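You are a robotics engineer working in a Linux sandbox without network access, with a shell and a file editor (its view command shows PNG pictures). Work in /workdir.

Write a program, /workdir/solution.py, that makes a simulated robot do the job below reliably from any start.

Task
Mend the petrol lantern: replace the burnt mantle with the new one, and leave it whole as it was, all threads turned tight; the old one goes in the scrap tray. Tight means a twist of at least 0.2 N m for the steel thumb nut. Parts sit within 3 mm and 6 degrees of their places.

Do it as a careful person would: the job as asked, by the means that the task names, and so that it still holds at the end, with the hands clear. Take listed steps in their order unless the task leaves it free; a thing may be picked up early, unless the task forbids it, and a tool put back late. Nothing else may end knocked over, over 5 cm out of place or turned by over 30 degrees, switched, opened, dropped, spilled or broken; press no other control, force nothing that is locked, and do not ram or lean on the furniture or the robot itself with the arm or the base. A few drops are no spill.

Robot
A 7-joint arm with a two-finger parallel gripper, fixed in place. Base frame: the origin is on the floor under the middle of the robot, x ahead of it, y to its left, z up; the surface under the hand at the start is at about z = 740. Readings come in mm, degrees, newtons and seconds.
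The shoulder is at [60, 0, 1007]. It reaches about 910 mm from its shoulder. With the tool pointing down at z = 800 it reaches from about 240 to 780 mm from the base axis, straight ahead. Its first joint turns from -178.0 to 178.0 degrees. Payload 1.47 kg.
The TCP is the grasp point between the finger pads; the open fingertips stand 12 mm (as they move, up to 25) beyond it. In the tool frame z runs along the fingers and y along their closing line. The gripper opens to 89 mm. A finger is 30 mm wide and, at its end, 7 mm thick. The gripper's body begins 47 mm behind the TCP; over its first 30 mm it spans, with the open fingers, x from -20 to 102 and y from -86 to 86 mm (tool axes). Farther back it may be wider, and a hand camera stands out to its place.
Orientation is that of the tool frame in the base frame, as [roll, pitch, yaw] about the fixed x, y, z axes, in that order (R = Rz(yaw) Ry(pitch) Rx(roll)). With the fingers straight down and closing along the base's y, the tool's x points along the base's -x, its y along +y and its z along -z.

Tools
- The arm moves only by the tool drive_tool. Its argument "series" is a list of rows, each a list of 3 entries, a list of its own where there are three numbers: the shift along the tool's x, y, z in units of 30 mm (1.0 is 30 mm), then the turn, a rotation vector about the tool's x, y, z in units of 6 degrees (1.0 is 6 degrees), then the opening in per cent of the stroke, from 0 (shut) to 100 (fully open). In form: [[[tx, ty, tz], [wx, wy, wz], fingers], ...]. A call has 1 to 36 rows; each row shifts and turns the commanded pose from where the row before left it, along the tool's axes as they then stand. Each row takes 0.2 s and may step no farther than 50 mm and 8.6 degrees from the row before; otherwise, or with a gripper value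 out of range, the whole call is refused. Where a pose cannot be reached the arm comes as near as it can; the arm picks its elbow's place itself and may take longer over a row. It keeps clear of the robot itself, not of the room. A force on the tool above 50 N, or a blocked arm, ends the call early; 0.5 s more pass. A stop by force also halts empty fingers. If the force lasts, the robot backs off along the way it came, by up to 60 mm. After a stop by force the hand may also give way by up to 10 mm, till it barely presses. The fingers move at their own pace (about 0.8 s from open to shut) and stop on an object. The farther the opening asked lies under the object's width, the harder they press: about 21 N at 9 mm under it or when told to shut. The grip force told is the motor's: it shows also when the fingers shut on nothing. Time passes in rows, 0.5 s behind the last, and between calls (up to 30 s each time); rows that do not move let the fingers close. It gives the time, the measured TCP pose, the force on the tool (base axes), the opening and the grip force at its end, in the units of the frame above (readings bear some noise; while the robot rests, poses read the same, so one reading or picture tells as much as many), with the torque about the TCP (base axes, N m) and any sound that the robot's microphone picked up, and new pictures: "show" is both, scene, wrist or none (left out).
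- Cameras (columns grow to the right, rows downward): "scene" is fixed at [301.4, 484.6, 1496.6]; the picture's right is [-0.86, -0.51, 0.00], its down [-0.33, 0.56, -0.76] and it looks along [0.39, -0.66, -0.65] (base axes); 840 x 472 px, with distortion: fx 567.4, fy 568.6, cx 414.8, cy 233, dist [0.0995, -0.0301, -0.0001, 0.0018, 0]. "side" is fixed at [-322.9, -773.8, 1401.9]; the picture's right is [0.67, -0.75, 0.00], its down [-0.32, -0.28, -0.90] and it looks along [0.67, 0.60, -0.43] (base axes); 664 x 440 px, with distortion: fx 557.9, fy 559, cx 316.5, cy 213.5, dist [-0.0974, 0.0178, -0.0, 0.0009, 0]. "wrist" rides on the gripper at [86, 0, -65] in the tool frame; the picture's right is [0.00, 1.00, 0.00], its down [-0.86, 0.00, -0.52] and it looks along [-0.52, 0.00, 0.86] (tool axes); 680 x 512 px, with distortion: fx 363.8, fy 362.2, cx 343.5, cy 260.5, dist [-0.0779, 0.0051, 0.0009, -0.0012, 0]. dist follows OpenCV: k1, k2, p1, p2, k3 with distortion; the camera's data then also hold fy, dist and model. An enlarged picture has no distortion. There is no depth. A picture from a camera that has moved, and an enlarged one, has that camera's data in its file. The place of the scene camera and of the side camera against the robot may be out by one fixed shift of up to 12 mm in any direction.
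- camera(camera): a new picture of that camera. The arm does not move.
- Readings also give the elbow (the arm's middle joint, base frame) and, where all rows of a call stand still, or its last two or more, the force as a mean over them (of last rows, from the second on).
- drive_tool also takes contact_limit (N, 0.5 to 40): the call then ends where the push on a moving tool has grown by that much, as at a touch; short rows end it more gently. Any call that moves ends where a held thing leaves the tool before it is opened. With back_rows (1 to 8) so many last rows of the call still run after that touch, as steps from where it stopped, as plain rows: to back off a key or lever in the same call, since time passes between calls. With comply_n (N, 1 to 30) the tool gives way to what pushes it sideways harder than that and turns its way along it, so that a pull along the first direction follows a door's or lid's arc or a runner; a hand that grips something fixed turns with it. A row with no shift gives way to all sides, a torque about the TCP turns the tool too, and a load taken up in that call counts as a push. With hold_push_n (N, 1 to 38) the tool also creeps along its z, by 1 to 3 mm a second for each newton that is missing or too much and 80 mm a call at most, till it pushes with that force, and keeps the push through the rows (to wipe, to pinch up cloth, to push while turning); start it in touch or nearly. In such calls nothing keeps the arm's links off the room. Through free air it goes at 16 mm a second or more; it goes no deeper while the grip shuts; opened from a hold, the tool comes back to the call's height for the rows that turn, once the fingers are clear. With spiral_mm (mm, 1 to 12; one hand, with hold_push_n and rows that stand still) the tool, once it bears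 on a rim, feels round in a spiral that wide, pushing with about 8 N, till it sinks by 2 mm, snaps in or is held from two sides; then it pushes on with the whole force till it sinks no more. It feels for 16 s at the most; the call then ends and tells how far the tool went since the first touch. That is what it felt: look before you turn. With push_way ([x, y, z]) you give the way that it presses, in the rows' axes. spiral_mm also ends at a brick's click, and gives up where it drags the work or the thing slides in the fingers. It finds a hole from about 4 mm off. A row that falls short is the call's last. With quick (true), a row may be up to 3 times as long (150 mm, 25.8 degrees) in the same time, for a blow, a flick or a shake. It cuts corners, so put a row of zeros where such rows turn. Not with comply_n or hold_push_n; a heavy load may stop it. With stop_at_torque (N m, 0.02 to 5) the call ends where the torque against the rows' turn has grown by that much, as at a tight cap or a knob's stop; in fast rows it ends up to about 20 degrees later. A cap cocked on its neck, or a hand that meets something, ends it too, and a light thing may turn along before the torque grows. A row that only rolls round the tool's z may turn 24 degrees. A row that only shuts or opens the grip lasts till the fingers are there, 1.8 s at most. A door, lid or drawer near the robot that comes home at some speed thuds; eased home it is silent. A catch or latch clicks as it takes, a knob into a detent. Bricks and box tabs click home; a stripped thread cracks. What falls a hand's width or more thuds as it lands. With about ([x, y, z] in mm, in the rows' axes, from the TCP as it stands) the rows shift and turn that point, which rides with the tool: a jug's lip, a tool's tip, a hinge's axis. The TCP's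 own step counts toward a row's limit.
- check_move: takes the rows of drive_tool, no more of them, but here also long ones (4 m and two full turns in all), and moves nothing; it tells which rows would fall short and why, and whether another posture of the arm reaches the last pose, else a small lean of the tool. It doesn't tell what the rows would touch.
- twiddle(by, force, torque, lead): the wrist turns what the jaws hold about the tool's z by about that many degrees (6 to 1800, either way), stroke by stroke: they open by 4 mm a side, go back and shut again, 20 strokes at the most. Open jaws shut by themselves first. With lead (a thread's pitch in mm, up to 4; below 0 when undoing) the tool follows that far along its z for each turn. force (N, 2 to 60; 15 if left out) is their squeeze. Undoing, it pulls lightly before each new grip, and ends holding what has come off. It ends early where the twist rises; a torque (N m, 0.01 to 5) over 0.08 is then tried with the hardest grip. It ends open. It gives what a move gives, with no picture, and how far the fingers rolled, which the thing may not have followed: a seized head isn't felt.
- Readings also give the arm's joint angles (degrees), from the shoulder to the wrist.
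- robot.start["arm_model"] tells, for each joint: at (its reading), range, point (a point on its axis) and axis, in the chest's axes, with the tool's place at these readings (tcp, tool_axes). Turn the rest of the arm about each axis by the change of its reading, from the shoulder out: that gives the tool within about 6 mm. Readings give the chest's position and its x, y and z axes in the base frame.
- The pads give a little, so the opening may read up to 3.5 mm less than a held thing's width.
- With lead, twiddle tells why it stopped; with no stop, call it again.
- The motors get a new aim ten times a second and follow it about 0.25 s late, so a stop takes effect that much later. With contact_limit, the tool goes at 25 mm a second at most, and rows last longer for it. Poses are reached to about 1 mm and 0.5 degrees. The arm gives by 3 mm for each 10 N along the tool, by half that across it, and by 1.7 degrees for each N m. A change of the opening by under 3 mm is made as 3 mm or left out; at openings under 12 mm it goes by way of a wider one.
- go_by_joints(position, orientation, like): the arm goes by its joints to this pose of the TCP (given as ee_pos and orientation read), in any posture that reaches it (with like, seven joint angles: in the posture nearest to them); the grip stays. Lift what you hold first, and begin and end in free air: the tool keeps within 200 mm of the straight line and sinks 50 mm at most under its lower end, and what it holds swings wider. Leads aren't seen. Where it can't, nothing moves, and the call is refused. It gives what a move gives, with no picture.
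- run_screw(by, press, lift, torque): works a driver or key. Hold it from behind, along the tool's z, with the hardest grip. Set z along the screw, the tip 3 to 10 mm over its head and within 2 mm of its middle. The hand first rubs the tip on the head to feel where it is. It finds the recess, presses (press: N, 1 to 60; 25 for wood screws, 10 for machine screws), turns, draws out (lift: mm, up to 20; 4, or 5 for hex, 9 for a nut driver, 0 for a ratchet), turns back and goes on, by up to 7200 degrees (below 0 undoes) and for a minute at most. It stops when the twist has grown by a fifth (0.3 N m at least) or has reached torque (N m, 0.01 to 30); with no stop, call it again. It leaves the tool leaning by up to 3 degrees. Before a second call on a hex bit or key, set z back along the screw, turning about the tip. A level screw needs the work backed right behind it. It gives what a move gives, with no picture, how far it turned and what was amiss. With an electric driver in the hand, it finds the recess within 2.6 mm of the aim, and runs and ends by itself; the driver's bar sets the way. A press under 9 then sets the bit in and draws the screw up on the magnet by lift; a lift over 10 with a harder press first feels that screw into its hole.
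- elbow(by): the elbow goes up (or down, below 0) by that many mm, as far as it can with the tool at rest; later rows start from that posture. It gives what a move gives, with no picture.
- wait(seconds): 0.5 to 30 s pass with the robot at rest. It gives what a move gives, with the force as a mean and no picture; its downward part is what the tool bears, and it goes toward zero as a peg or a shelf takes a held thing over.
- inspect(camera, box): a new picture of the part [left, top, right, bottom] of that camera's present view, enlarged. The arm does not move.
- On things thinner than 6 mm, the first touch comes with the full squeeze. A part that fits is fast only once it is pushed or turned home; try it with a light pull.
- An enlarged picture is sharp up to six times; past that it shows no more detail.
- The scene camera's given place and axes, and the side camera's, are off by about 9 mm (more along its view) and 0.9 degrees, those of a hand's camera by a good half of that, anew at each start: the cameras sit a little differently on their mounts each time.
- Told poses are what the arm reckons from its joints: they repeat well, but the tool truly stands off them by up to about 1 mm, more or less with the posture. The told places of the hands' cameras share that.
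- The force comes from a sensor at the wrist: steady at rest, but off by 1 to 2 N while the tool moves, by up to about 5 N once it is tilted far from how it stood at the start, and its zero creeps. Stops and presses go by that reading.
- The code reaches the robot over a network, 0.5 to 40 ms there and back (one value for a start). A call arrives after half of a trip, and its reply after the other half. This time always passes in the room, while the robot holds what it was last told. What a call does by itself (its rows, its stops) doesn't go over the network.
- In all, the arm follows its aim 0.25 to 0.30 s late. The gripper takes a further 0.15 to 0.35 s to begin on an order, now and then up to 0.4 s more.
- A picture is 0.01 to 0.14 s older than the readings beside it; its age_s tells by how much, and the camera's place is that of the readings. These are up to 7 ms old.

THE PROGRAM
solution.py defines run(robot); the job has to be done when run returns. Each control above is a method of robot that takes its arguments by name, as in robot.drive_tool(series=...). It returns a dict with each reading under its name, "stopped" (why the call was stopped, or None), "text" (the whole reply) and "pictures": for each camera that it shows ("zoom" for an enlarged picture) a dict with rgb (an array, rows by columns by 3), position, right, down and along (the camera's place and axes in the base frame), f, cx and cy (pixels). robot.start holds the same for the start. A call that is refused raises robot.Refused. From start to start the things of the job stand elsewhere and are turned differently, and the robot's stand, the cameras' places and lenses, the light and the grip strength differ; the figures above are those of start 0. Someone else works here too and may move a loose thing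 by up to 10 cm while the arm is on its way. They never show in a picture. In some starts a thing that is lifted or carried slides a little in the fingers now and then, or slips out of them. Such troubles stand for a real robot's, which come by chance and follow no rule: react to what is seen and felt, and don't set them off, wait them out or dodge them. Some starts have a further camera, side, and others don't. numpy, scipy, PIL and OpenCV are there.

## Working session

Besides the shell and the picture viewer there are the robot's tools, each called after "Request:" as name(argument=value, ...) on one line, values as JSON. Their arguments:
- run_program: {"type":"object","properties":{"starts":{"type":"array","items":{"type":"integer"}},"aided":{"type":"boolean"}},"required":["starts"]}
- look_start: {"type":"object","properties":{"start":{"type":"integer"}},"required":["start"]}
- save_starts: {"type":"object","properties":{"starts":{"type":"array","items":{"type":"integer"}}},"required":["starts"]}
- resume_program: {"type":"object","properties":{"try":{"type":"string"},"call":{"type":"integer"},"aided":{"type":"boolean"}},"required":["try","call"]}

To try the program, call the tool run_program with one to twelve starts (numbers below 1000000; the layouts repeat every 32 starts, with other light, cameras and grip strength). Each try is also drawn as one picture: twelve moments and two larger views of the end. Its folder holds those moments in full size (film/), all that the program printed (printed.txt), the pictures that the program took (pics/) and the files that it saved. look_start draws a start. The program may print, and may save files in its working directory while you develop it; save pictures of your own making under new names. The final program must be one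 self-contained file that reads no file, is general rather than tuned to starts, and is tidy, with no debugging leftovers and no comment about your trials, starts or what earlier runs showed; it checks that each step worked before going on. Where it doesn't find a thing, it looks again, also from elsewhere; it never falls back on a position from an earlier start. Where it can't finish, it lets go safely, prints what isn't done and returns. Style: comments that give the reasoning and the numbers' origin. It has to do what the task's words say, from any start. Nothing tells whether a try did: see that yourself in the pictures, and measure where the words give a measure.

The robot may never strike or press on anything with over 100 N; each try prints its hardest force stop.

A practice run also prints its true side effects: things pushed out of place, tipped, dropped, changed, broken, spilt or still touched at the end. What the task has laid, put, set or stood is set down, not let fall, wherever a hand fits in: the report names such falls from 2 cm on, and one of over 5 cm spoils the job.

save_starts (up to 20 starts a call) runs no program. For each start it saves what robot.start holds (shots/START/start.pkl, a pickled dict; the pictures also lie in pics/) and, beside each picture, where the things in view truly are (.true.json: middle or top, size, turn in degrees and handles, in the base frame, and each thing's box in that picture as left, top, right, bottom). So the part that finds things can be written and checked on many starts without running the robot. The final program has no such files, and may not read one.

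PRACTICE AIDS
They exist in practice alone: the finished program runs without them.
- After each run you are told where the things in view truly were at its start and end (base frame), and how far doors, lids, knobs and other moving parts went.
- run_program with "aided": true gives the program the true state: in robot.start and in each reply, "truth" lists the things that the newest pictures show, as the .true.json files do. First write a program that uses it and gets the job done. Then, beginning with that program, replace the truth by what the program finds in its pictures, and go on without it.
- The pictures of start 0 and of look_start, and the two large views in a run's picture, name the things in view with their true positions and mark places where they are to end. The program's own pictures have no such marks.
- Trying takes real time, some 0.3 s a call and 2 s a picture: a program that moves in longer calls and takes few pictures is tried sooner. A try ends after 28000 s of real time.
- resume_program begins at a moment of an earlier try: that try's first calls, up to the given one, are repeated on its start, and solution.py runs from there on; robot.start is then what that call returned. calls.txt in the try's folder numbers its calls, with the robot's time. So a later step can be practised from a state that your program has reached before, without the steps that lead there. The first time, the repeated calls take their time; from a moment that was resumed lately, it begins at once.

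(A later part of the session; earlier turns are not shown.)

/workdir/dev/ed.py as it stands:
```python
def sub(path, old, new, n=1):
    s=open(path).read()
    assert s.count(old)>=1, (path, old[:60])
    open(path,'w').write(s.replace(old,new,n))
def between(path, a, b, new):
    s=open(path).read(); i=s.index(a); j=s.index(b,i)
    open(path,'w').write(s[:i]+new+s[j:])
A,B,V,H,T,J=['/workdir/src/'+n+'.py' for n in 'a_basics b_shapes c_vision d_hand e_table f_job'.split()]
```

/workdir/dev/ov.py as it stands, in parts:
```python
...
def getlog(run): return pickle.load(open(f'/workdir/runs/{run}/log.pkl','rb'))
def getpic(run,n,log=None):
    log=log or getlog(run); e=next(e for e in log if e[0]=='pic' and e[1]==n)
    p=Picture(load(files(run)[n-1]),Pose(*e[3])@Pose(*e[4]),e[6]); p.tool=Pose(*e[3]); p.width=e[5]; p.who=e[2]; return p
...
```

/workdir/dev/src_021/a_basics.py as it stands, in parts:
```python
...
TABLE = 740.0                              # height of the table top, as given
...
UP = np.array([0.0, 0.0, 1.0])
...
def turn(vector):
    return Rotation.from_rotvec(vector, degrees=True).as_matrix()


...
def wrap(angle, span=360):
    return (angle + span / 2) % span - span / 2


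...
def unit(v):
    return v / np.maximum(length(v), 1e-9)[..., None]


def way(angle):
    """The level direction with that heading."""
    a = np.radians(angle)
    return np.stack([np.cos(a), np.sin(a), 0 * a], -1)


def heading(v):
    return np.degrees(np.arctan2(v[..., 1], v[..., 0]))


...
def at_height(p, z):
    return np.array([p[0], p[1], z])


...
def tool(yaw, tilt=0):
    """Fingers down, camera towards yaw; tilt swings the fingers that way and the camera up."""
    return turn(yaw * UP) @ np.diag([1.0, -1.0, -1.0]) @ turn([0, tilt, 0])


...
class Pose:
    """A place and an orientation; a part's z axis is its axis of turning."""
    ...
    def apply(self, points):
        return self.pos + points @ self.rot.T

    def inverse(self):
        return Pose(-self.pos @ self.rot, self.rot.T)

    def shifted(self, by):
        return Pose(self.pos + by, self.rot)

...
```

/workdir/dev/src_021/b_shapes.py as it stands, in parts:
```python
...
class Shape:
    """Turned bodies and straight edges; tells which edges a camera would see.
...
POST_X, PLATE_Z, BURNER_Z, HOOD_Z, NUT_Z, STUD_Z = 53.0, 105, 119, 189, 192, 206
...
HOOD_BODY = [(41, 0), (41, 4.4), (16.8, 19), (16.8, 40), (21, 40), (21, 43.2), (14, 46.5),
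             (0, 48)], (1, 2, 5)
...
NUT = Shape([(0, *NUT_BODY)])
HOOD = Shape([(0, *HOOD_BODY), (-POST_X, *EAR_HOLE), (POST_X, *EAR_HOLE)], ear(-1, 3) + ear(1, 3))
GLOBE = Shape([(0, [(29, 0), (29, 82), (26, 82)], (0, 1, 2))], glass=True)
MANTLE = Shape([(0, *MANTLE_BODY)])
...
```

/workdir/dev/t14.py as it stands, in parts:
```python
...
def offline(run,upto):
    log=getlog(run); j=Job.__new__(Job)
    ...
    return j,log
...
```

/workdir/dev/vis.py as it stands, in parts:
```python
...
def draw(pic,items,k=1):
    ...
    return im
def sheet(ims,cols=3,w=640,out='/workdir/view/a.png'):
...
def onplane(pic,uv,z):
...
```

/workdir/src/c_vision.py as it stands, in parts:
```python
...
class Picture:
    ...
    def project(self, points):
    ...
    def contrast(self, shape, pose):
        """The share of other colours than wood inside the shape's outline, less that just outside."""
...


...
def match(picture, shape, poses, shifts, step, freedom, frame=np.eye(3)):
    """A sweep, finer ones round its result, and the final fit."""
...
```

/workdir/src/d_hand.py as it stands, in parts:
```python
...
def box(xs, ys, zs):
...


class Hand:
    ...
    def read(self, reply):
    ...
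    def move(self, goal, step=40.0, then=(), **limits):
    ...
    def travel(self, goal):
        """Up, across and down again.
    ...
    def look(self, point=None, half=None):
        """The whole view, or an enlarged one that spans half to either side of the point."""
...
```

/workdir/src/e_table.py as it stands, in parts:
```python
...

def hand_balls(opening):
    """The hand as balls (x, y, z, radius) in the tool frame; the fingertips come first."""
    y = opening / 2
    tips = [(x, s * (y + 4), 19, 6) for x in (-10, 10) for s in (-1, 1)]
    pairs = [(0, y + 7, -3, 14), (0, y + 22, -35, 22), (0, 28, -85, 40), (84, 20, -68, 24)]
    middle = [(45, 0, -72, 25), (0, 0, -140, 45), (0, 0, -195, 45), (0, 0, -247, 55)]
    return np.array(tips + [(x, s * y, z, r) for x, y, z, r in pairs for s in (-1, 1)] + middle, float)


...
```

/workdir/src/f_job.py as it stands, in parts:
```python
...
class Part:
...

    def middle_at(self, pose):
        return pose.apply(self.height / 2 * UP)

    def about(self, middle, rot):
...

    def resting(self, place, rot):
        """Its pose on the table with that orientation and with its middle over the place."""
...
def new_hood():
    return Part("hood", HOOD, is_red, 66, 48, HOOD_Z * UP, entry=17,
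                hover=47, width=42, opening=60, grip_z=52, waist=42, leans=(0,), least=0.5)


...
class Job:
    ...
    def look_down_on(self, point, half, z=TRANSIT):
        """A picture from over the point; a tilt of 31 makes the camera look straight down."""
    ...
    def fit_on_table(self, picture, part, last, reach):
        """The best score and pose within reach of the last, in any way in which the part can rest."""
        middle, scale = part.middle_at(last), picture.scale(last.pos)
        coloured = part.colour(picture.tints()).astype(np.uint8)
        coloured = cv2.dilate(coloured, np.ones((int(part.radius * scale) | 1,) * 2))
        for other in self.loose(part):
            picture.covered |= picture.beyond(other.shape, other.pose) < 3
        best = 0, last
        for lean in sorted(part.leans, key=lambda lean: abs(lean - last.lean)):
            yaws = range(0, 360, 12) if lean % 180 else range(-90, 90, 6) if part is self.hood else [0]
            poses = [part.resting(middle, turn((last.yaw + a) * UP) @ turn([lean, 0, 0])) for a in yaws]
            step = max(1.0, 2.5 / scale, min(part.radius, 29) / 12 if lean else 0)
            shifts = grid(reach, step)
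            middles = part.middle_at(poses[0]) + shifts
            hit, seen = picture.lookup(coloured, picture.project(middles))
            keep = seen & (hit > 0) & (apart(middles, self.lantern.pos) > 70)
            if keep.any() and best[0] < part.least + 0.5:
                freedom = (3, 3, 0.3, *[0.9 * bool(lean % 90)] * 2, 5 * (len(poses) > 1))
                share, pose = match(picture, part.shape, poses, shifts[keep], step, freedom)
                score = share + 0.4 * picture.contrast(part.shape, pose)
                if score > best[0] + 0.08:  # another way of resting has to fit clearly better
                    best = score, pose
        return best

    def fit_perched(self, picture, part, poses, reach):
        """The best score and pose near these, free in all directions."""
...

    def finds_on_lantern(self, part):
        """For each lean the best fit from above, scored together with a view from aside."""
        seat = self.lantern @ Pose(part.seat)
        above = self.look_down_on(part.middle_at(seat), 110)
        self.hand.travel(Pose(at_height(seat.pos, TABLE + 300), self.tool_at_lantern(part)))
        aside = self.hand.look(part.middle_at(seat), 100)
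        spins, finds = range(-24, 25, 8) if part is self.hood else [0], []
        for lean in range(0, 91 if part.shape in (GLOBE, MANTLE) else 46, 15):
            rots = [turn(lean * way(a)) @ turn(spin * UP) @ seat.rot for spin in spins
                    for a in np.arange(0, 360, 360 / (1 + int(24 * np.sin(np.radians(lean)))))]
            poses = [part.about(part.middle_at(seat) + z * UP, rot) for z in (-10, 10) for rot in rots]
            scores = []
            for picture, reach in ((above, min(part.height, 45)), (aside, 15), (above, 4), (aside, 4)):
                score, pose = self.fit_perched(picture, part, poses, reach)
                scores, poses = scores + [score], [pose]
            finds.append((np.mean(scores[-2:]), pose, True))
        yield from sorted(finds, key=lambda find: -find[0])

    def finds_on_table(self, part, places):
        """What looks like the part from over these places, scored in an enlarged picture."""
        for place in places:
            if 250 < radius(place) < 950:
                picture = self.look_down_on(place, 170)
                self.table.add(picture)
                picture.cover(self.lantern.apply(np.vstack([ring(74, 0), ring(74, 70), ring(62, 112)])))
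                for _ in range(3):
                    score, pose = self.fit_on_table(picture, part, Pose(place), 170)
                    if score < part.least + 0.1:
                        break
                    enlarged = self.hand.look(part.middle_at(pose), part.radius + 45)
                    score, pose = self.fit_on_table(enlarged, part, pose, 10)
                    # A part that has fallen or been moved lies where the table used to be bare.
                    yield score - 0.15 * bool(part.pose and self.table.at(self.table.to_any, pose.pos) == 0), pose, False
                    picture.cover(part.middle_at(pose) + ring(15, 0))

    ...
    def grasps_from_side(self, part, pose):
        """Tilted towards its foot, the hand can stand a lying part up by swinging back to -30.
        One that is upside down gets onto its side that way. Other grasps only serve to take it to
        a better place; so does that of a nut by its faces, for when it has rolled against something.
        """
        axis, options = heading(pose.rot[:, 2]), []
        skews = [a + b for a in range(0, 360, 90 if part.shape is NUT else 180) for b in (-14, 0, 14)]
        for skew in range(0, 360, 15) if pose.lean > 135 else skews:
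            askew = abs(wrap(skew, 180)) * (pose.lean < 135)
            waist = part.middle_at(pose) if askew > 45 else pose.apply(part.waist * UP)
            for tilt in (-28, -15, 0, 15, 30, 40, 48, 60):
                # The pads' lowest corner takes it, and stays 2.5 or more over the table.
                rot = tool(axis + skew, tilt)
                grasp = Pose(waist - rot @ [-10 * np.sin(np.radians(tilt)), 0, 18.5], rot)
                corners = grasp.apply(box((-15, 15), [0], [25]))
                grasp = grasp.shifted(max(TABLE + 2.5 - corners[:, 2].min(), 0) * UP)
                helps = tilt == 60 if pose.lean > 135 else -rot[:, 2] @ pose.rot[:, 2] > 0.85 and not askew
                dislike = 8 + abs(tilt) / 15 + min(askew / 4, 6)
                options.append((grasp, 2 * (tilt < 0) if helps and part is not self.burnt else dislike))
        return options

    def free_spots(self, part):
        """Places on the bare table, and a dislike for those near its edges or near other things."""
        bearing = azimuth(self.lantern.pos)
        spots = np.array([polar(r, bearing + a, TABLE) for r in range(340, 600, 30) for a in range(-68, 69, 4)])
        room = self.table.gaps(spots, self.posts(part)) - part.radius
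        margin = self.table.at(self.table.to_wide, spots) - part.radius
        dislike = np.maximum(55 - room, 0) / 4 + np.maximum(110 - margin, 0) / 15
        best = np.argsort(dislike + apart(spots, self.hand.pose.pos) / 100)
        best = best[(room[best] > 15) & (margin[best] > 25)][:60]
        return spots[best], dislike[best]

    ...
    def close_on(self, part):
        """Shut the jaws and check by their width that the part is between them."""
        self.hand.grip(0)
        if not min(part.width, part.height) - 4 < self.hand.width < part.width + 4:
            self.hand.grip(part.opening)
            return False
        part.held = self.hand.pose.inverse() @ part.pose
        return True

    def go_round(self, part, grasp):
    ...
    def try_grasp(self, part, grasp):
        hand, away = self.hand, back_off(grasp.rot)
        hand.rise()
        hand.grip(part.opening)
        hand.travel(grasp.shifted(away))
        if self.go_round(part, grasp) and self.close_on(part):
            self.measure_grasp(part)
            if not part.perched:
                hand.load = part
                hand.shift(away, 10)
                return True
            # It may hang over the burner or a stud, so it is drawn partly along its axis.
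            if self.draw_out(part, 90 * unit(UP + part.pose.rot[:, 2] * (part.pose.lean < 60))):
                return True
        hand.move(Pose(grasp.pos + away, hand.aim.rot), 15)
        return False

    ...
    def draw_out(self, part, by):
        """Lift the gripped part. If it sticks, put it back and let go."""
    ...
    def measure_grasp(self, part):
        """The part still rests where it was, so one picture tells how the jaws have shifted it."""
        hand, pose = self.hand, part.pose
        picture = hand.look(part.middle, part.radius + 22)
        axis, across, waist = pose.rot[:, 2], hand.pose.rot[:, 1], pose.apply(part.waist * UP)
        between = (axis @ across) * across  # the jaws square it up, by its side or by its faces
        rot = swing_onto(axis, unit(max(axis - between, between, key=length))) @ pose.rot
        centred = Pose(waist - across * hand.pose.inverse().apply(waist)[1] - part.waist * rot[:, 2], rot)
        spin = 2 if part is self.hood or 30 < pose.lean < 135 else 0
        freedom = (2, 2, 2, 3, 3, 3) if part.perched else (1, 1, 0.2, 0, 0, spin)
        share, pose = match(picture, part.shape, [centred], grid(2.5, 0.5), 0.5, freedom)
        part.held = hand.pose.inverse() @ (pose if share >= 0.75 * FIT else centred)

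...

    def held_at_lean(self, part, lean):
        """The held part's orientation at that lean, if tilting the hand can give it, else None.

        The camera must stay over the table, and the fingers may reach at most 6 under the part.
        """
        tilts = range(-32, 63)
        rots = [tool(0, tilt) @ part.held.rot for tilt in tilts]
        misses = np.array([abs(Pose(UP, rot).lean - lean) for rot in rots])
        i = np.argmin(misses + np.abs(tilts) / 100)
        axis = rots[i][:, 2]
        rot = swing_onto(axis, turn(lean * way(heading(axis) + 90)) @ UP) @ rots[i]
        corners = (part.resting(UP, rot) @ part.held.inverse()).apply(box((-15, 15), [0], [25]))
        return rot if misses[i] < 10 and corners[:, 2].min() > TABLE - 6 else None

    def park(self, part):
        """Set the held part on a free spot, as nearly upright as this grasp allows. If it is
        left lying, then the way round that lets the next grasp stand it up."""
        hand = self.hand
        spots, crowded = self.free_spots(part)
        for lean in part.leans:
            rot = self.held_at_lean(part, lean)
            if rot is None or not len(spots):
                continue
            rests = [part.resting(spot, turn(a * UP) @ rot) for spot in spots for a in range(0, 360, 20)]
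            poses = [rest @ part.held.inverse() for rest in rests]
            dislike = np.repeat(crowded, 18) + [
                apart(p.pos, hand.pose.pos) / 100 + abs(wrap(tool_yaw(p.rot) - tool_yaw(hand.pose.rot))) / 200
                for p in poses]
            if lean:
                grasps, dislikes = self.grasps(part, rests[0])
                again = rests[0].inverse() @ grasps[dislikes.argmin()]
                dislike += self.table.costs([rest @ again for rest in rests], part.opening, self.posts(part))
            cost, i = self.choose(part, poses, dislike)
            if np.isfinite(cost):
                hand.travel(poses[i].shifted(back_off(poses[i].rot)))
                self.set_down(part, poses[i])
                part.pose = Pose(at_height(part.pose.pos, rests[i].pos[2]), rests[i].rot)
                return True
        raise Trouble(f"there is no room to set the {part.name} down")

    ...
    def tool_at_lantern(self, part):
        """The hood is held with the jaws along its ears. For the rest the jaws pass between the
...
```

View /workdir/view/a.png

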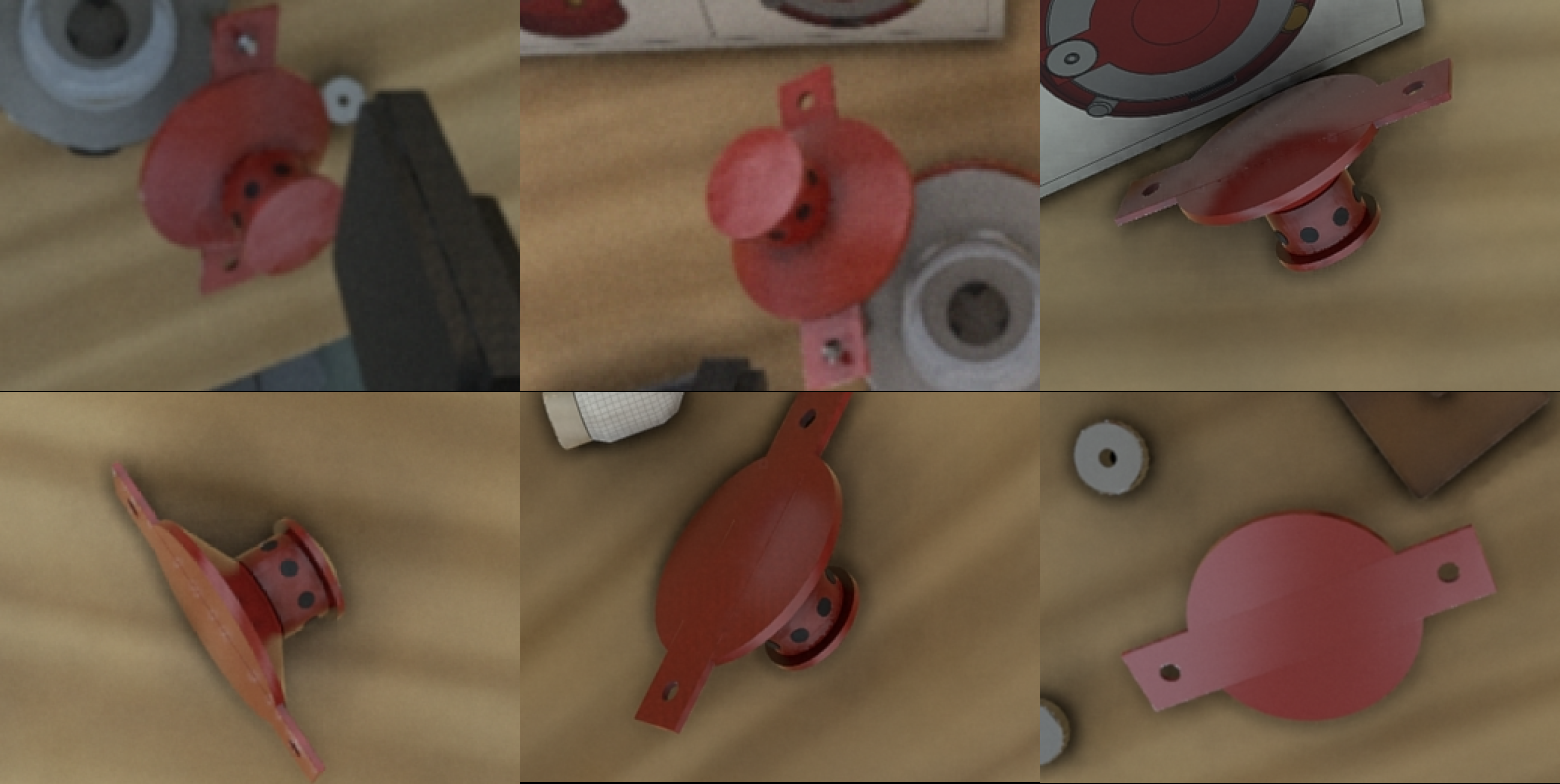

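```bash
cd /workdir && python3 - <<'EOF'
exec(open('/workdir/dev/ed.py').read())
sub(B,'''GLOBE = Shape(''','''TIPPED_HOOD = Shape([(0, [(0, 0)] + HOOD_BODY[0], (1, 2, 3, 5, 6))])  # its ears may stand any way
GLOBE = Shape(''')
sub(J,'leans=(0,), least','leans=(0, 117, 159), least')
sub(J,'''    def middle_at(self, pose):''','''    def shape_at(self, pose):
        return TIPPED_HOOD if self.shape is HOOD and pose.lean > 90 else self.shape

    def middle_at(self, pose):''')
sub(J,'np.ones((int(part.radius * scale) | 1,) * 2))','np.ones((int(20 * scale) | 1,) * 2))')
sub(J,'''                share, pose = match(picture, part.shape, poses, shifts[keep], step, freedom)
                score = share + 0.4 * picture.contrast(part.shape, pose)
''','''                share, pose = match(picture, part.shape_at(poses[0]), poses, shifts[keep], step, freedom)
                score = share + 0.4 * picture.contrast(part.shape_at(pose), pose)
''')
sub(J,'share, pose = match(picture, part.shape, [centred]','share, pose = match(picture, part.shape_at(pose), [centred]')
sub(J,'spin = 2 if part is self.hood or 30 < pose.lean < 135 else 0','spin = 2 if part is self.hood or 30 < pose.lean < 170 else 0')
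between(J,'    def finds_on_lantern','    def finds_on_table','''    def perches(self, part):
        """Groups of poses in which a part may have stayed on the lantern, and how far off it may be."""
        seat = self.lantern @ Pose(part.seat)
        spins = range(-24, 25, 8) if part is self.hood else [0]
        for lean in range(0, 91 if part.shape in (GLOBE, MANTLE) else 31, 15):
            rots = [turn(lean * way(a)) @ turn(spin * UP) @ seat.rot for spin in spins
                    for a in np.arange(0, 360, 360 / (1 + int(24 * np.sin(np.radians(lean)))))]
            poses = [part.about(part.middle_at(seat) + z * UP, rot) for z in (-10, 10) for rot in rots]
            yield poses, 45 if part.shape in (GLOBE, MANTLE) else 20
        for nut in self.nuts * (part is self.hood):  # hanging by one ear, whose hole jams at 33
            rots = [turn(a * UP) @ turn([0, droop, 0]) for a in range(0, 360, 6) for droop in (0, 33)]
            yield [Pose(self.lantern.apply(nut.seat) + POST_X * rot[:, 0], rot) for rot in rots], 10

    def finds_on_lantern(self, part):
        """The best fit of each group from above, made exact and scored with a view from aside."""
        middle, half = self.lantern.apply(part.seat + part.height / 2 * UP), 75 + 1.5 * part.radius
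        above = self.look_down_on(middle, half)
        self.hand.travel(Pose(at_height(middle, TABLE + 300), self.tool_at_lantern(part)))
        aside, finds = self.hand.look(middle, half), []
        for poses, far in self.perches(part):
            scores = []
            for picture, reach in ((above, far), (aside, 15), (above, 4), (aside, 4)):
                score, pose = self.fit_perched(picture, part, poses, reach)
                scores, poses = scores + [score], [pose]
            finds.append((np.mean(scores[-2:]), pose, True))
        yield from sorted(finds, key=lambda find: -find[0])

''')
between(J,'        axis, options = heading(pose.rot[:, 2]), []','    def free_spots','''        axis, upside_down, options = heading(pose.rot[:, 2]), pose.lean > 170, []
        sides = {NUT: (0, 90, 180, 270), HOOD: (180,)}.get(part.shape, (0, 180))
        for skew in range(0, 360, 15) if upside_down else [a + b for a in sides for b in (-14, 0, 14)]:
            askew = 0 if upside_down else abs(wrap(skew, 180))
            waist = part.middle_at(pose) if askew > 45 else pose.apply(part.waist * UP)
            for tilt in (-28, -15, 0, 15, 30, 40, 48, 60):
                # The pads' lowest corner takes it, and stays 2.5 or more over the table.
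                rot = tool(axis + skew, tilt)
                grasp = Pose(waist - rot @ [-10 * np.sin(np.radians(tilt)), 0, 18.5], rot)
                grasp = grasp.shifted(max(TABLE + 2.5 - grasp.apply(FINGERTIP)[:, 2].min(), 0) * UP)
                helps = not askew and (tilt == 60 if pose.lean > 100 else -rot[:, 2] @ pose.rot[:, 2] > 0.85)
                dislike = 8 + abs(tilt) / 15 + min(askew / 4, 6)
                options.append((grasp, 2 * (tilt < 0) if helps and part is not self.burnt else dislike))
        return options

''')
between(J,'    def held_at_lean','    def park(self','''    def held_at_lean(self, part, lean):
        """The held part's orientation at that lean, if tilting the hand can give it, else None.

        The camera must stay over the table, and the fingers may reach at most 6 under the part.
        The hood's wide foot rights it from a lean of 30.
        """
        tilts = np.arange(-32, 63)
        poses = [part.resting(UP, tool(0, tilt) @ part.held.rot) for tilt in tilts]
        pose = poses[np.argmin([abs(p.lean - lean) for p in poses] + np.abs(tilts) / 100)]
        clear = (pose @ part.held.inverse()).apply(FINGERTIP)[:, 2].min() > TABLE - 6
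        return pose.rot if clear and abs(pose.lean - lean) < (30 if part is self.hood else 10) else None

''')
between(J,'            # It may hang over the burner or a stud','                return True\n        hand.move(Pose(grasp.pos + away','''            # The globe may hang over the mantle, and is then drawn partly along its axis.
            hanging = part is self.globe and part.pose.lean < 60
            if self.draw_out(part, 90 * unit(UP + hanging * part.pose.rot[:, 2])):
''')
sub(T,'def hand_balls(opening):','''FINGERTIP = box((-15, 15), [0], [25])  # its two corners in the tool frame


def hand_balls(opening):''')
EOF
python3 - <<'EOF'
import sys; sys.argv=sys.argv[:1]
exec(open('/workdir/dev/t14.py').read())
ims=[]
for s in (23,0,28,6):
    run=f'023_start{s}'; log=getlog(run); a,b=[e[1] for e in log if e[0]=='pic' and 'finds_on_lantern' in e[2]][:2]
    j,log=offline(run,a); part=j.hood; pa,pb=getpic(run,a,log),getpic(run,b,log)
    j.look_down_on=lambda *x,**k: pa
    class H_: travel=lambda *x: None; look=lambda *x: pb
    j.hand=H_(); t=time.time(); fs=list(j.finds_on_lantern(part))
    print(s,round(time.time()-t),'s',[f'{s:.2f}' for s,p,_ in fs],part.middle_at(fs[0][1]),f'{fs[0][1].lean:.0f}')
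    if s in (23,0): ims+=[draw(p,[(part.shape,fs[0][1])]) for p in (pa,pb)]
for s,c in ((26,(573,-662,767)),(10,(389,-178,767)),(3,(350,-258,767)),(5,(469,-150,765))):
    run=f'023_start{s}'; j,log=offline(run,999); part=j.hood; c=np.array(c,float); R=[]
    for n in [e[1] for e in log if e[0]=='pic' and 'look_down_on<finds_on_table' in e[2] and e[1]>25]:
        p=getpic(run,n,log); R.append((np.abs(p.project(c)/p.size-.5).max(),n,p))
    R.sort(key=lambda r:r[0])
    for d,n,p in (R[0],R[-1],R[len(R)//2]):
        t=time.time(); sc,q=j.fit_on_table(p,part,Pose(onplane(p,p.size/2,TABLE)),170); print(s,n,f'd{d:.2f} {sc:.2f}',part.middle_at(q),f'{q.lean:.0f} {time.time()-t:.0f}s')
        if n==R[0][1]: ims.append(draw(p,[(part.shape_at(q),q)]))
sheet(ims,4,450)
EOF
```

```text
23 14 s ['0.51', '0.48', '0.48', '0.48', '0.46'] [ 275.43 -488.71  935.89] 25
0 14 s ['0.52', '0.49', '0.48', '0.48', '0.46'] [ 636.28 -164.55  952.9 ] 8
28 10 s ['1.04', '1.04', '1.04', '0.94', '0.52'] [509.25  16.45 952.27] 0
6 15 s ['1.06', '1.06', '1.06', '1.05', '0.62'] [ 265.97 -471.89  969.78] 0
26 46 d0.04 0.42 [ 649.17 -669.13  766.06] 159 25s
26 57 d2.34 0.00 [ 173.59 -378.94  764.  ] 0 0s
26 52 d0.83 0.36 [ 305.21 -626.78  767.63] 117 5s
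10 53 d0.17 0.92 [ 386.67 -179.59  767.58] 117 10s
10 44 d2.03 0.25 [ 581.51 -613.36  763.99] 0 17s
10 45 d1.26 0.32 [ 651.03 -475.65  767.61] 117 19s
3 53 d0.03 0.91 [ 349.06 -257.27  767.5 ] 117 11s
3 51 d1.81 0.00 [ 705.56 -639.8   764.  ] 0 0s
3 60 d0.72 0.35 [538.92 -77.15 767.46] 117 5s
5 45 d0.06 0.99 [ 467.54 -152.29  766.06] 158 15s
5 52 d1.59 0.31 [840.49 -59.21 763.99] 0 8s
5 38 d0.66 0.00 [ 653.08 -170.59  764.  ] 0 0s
```

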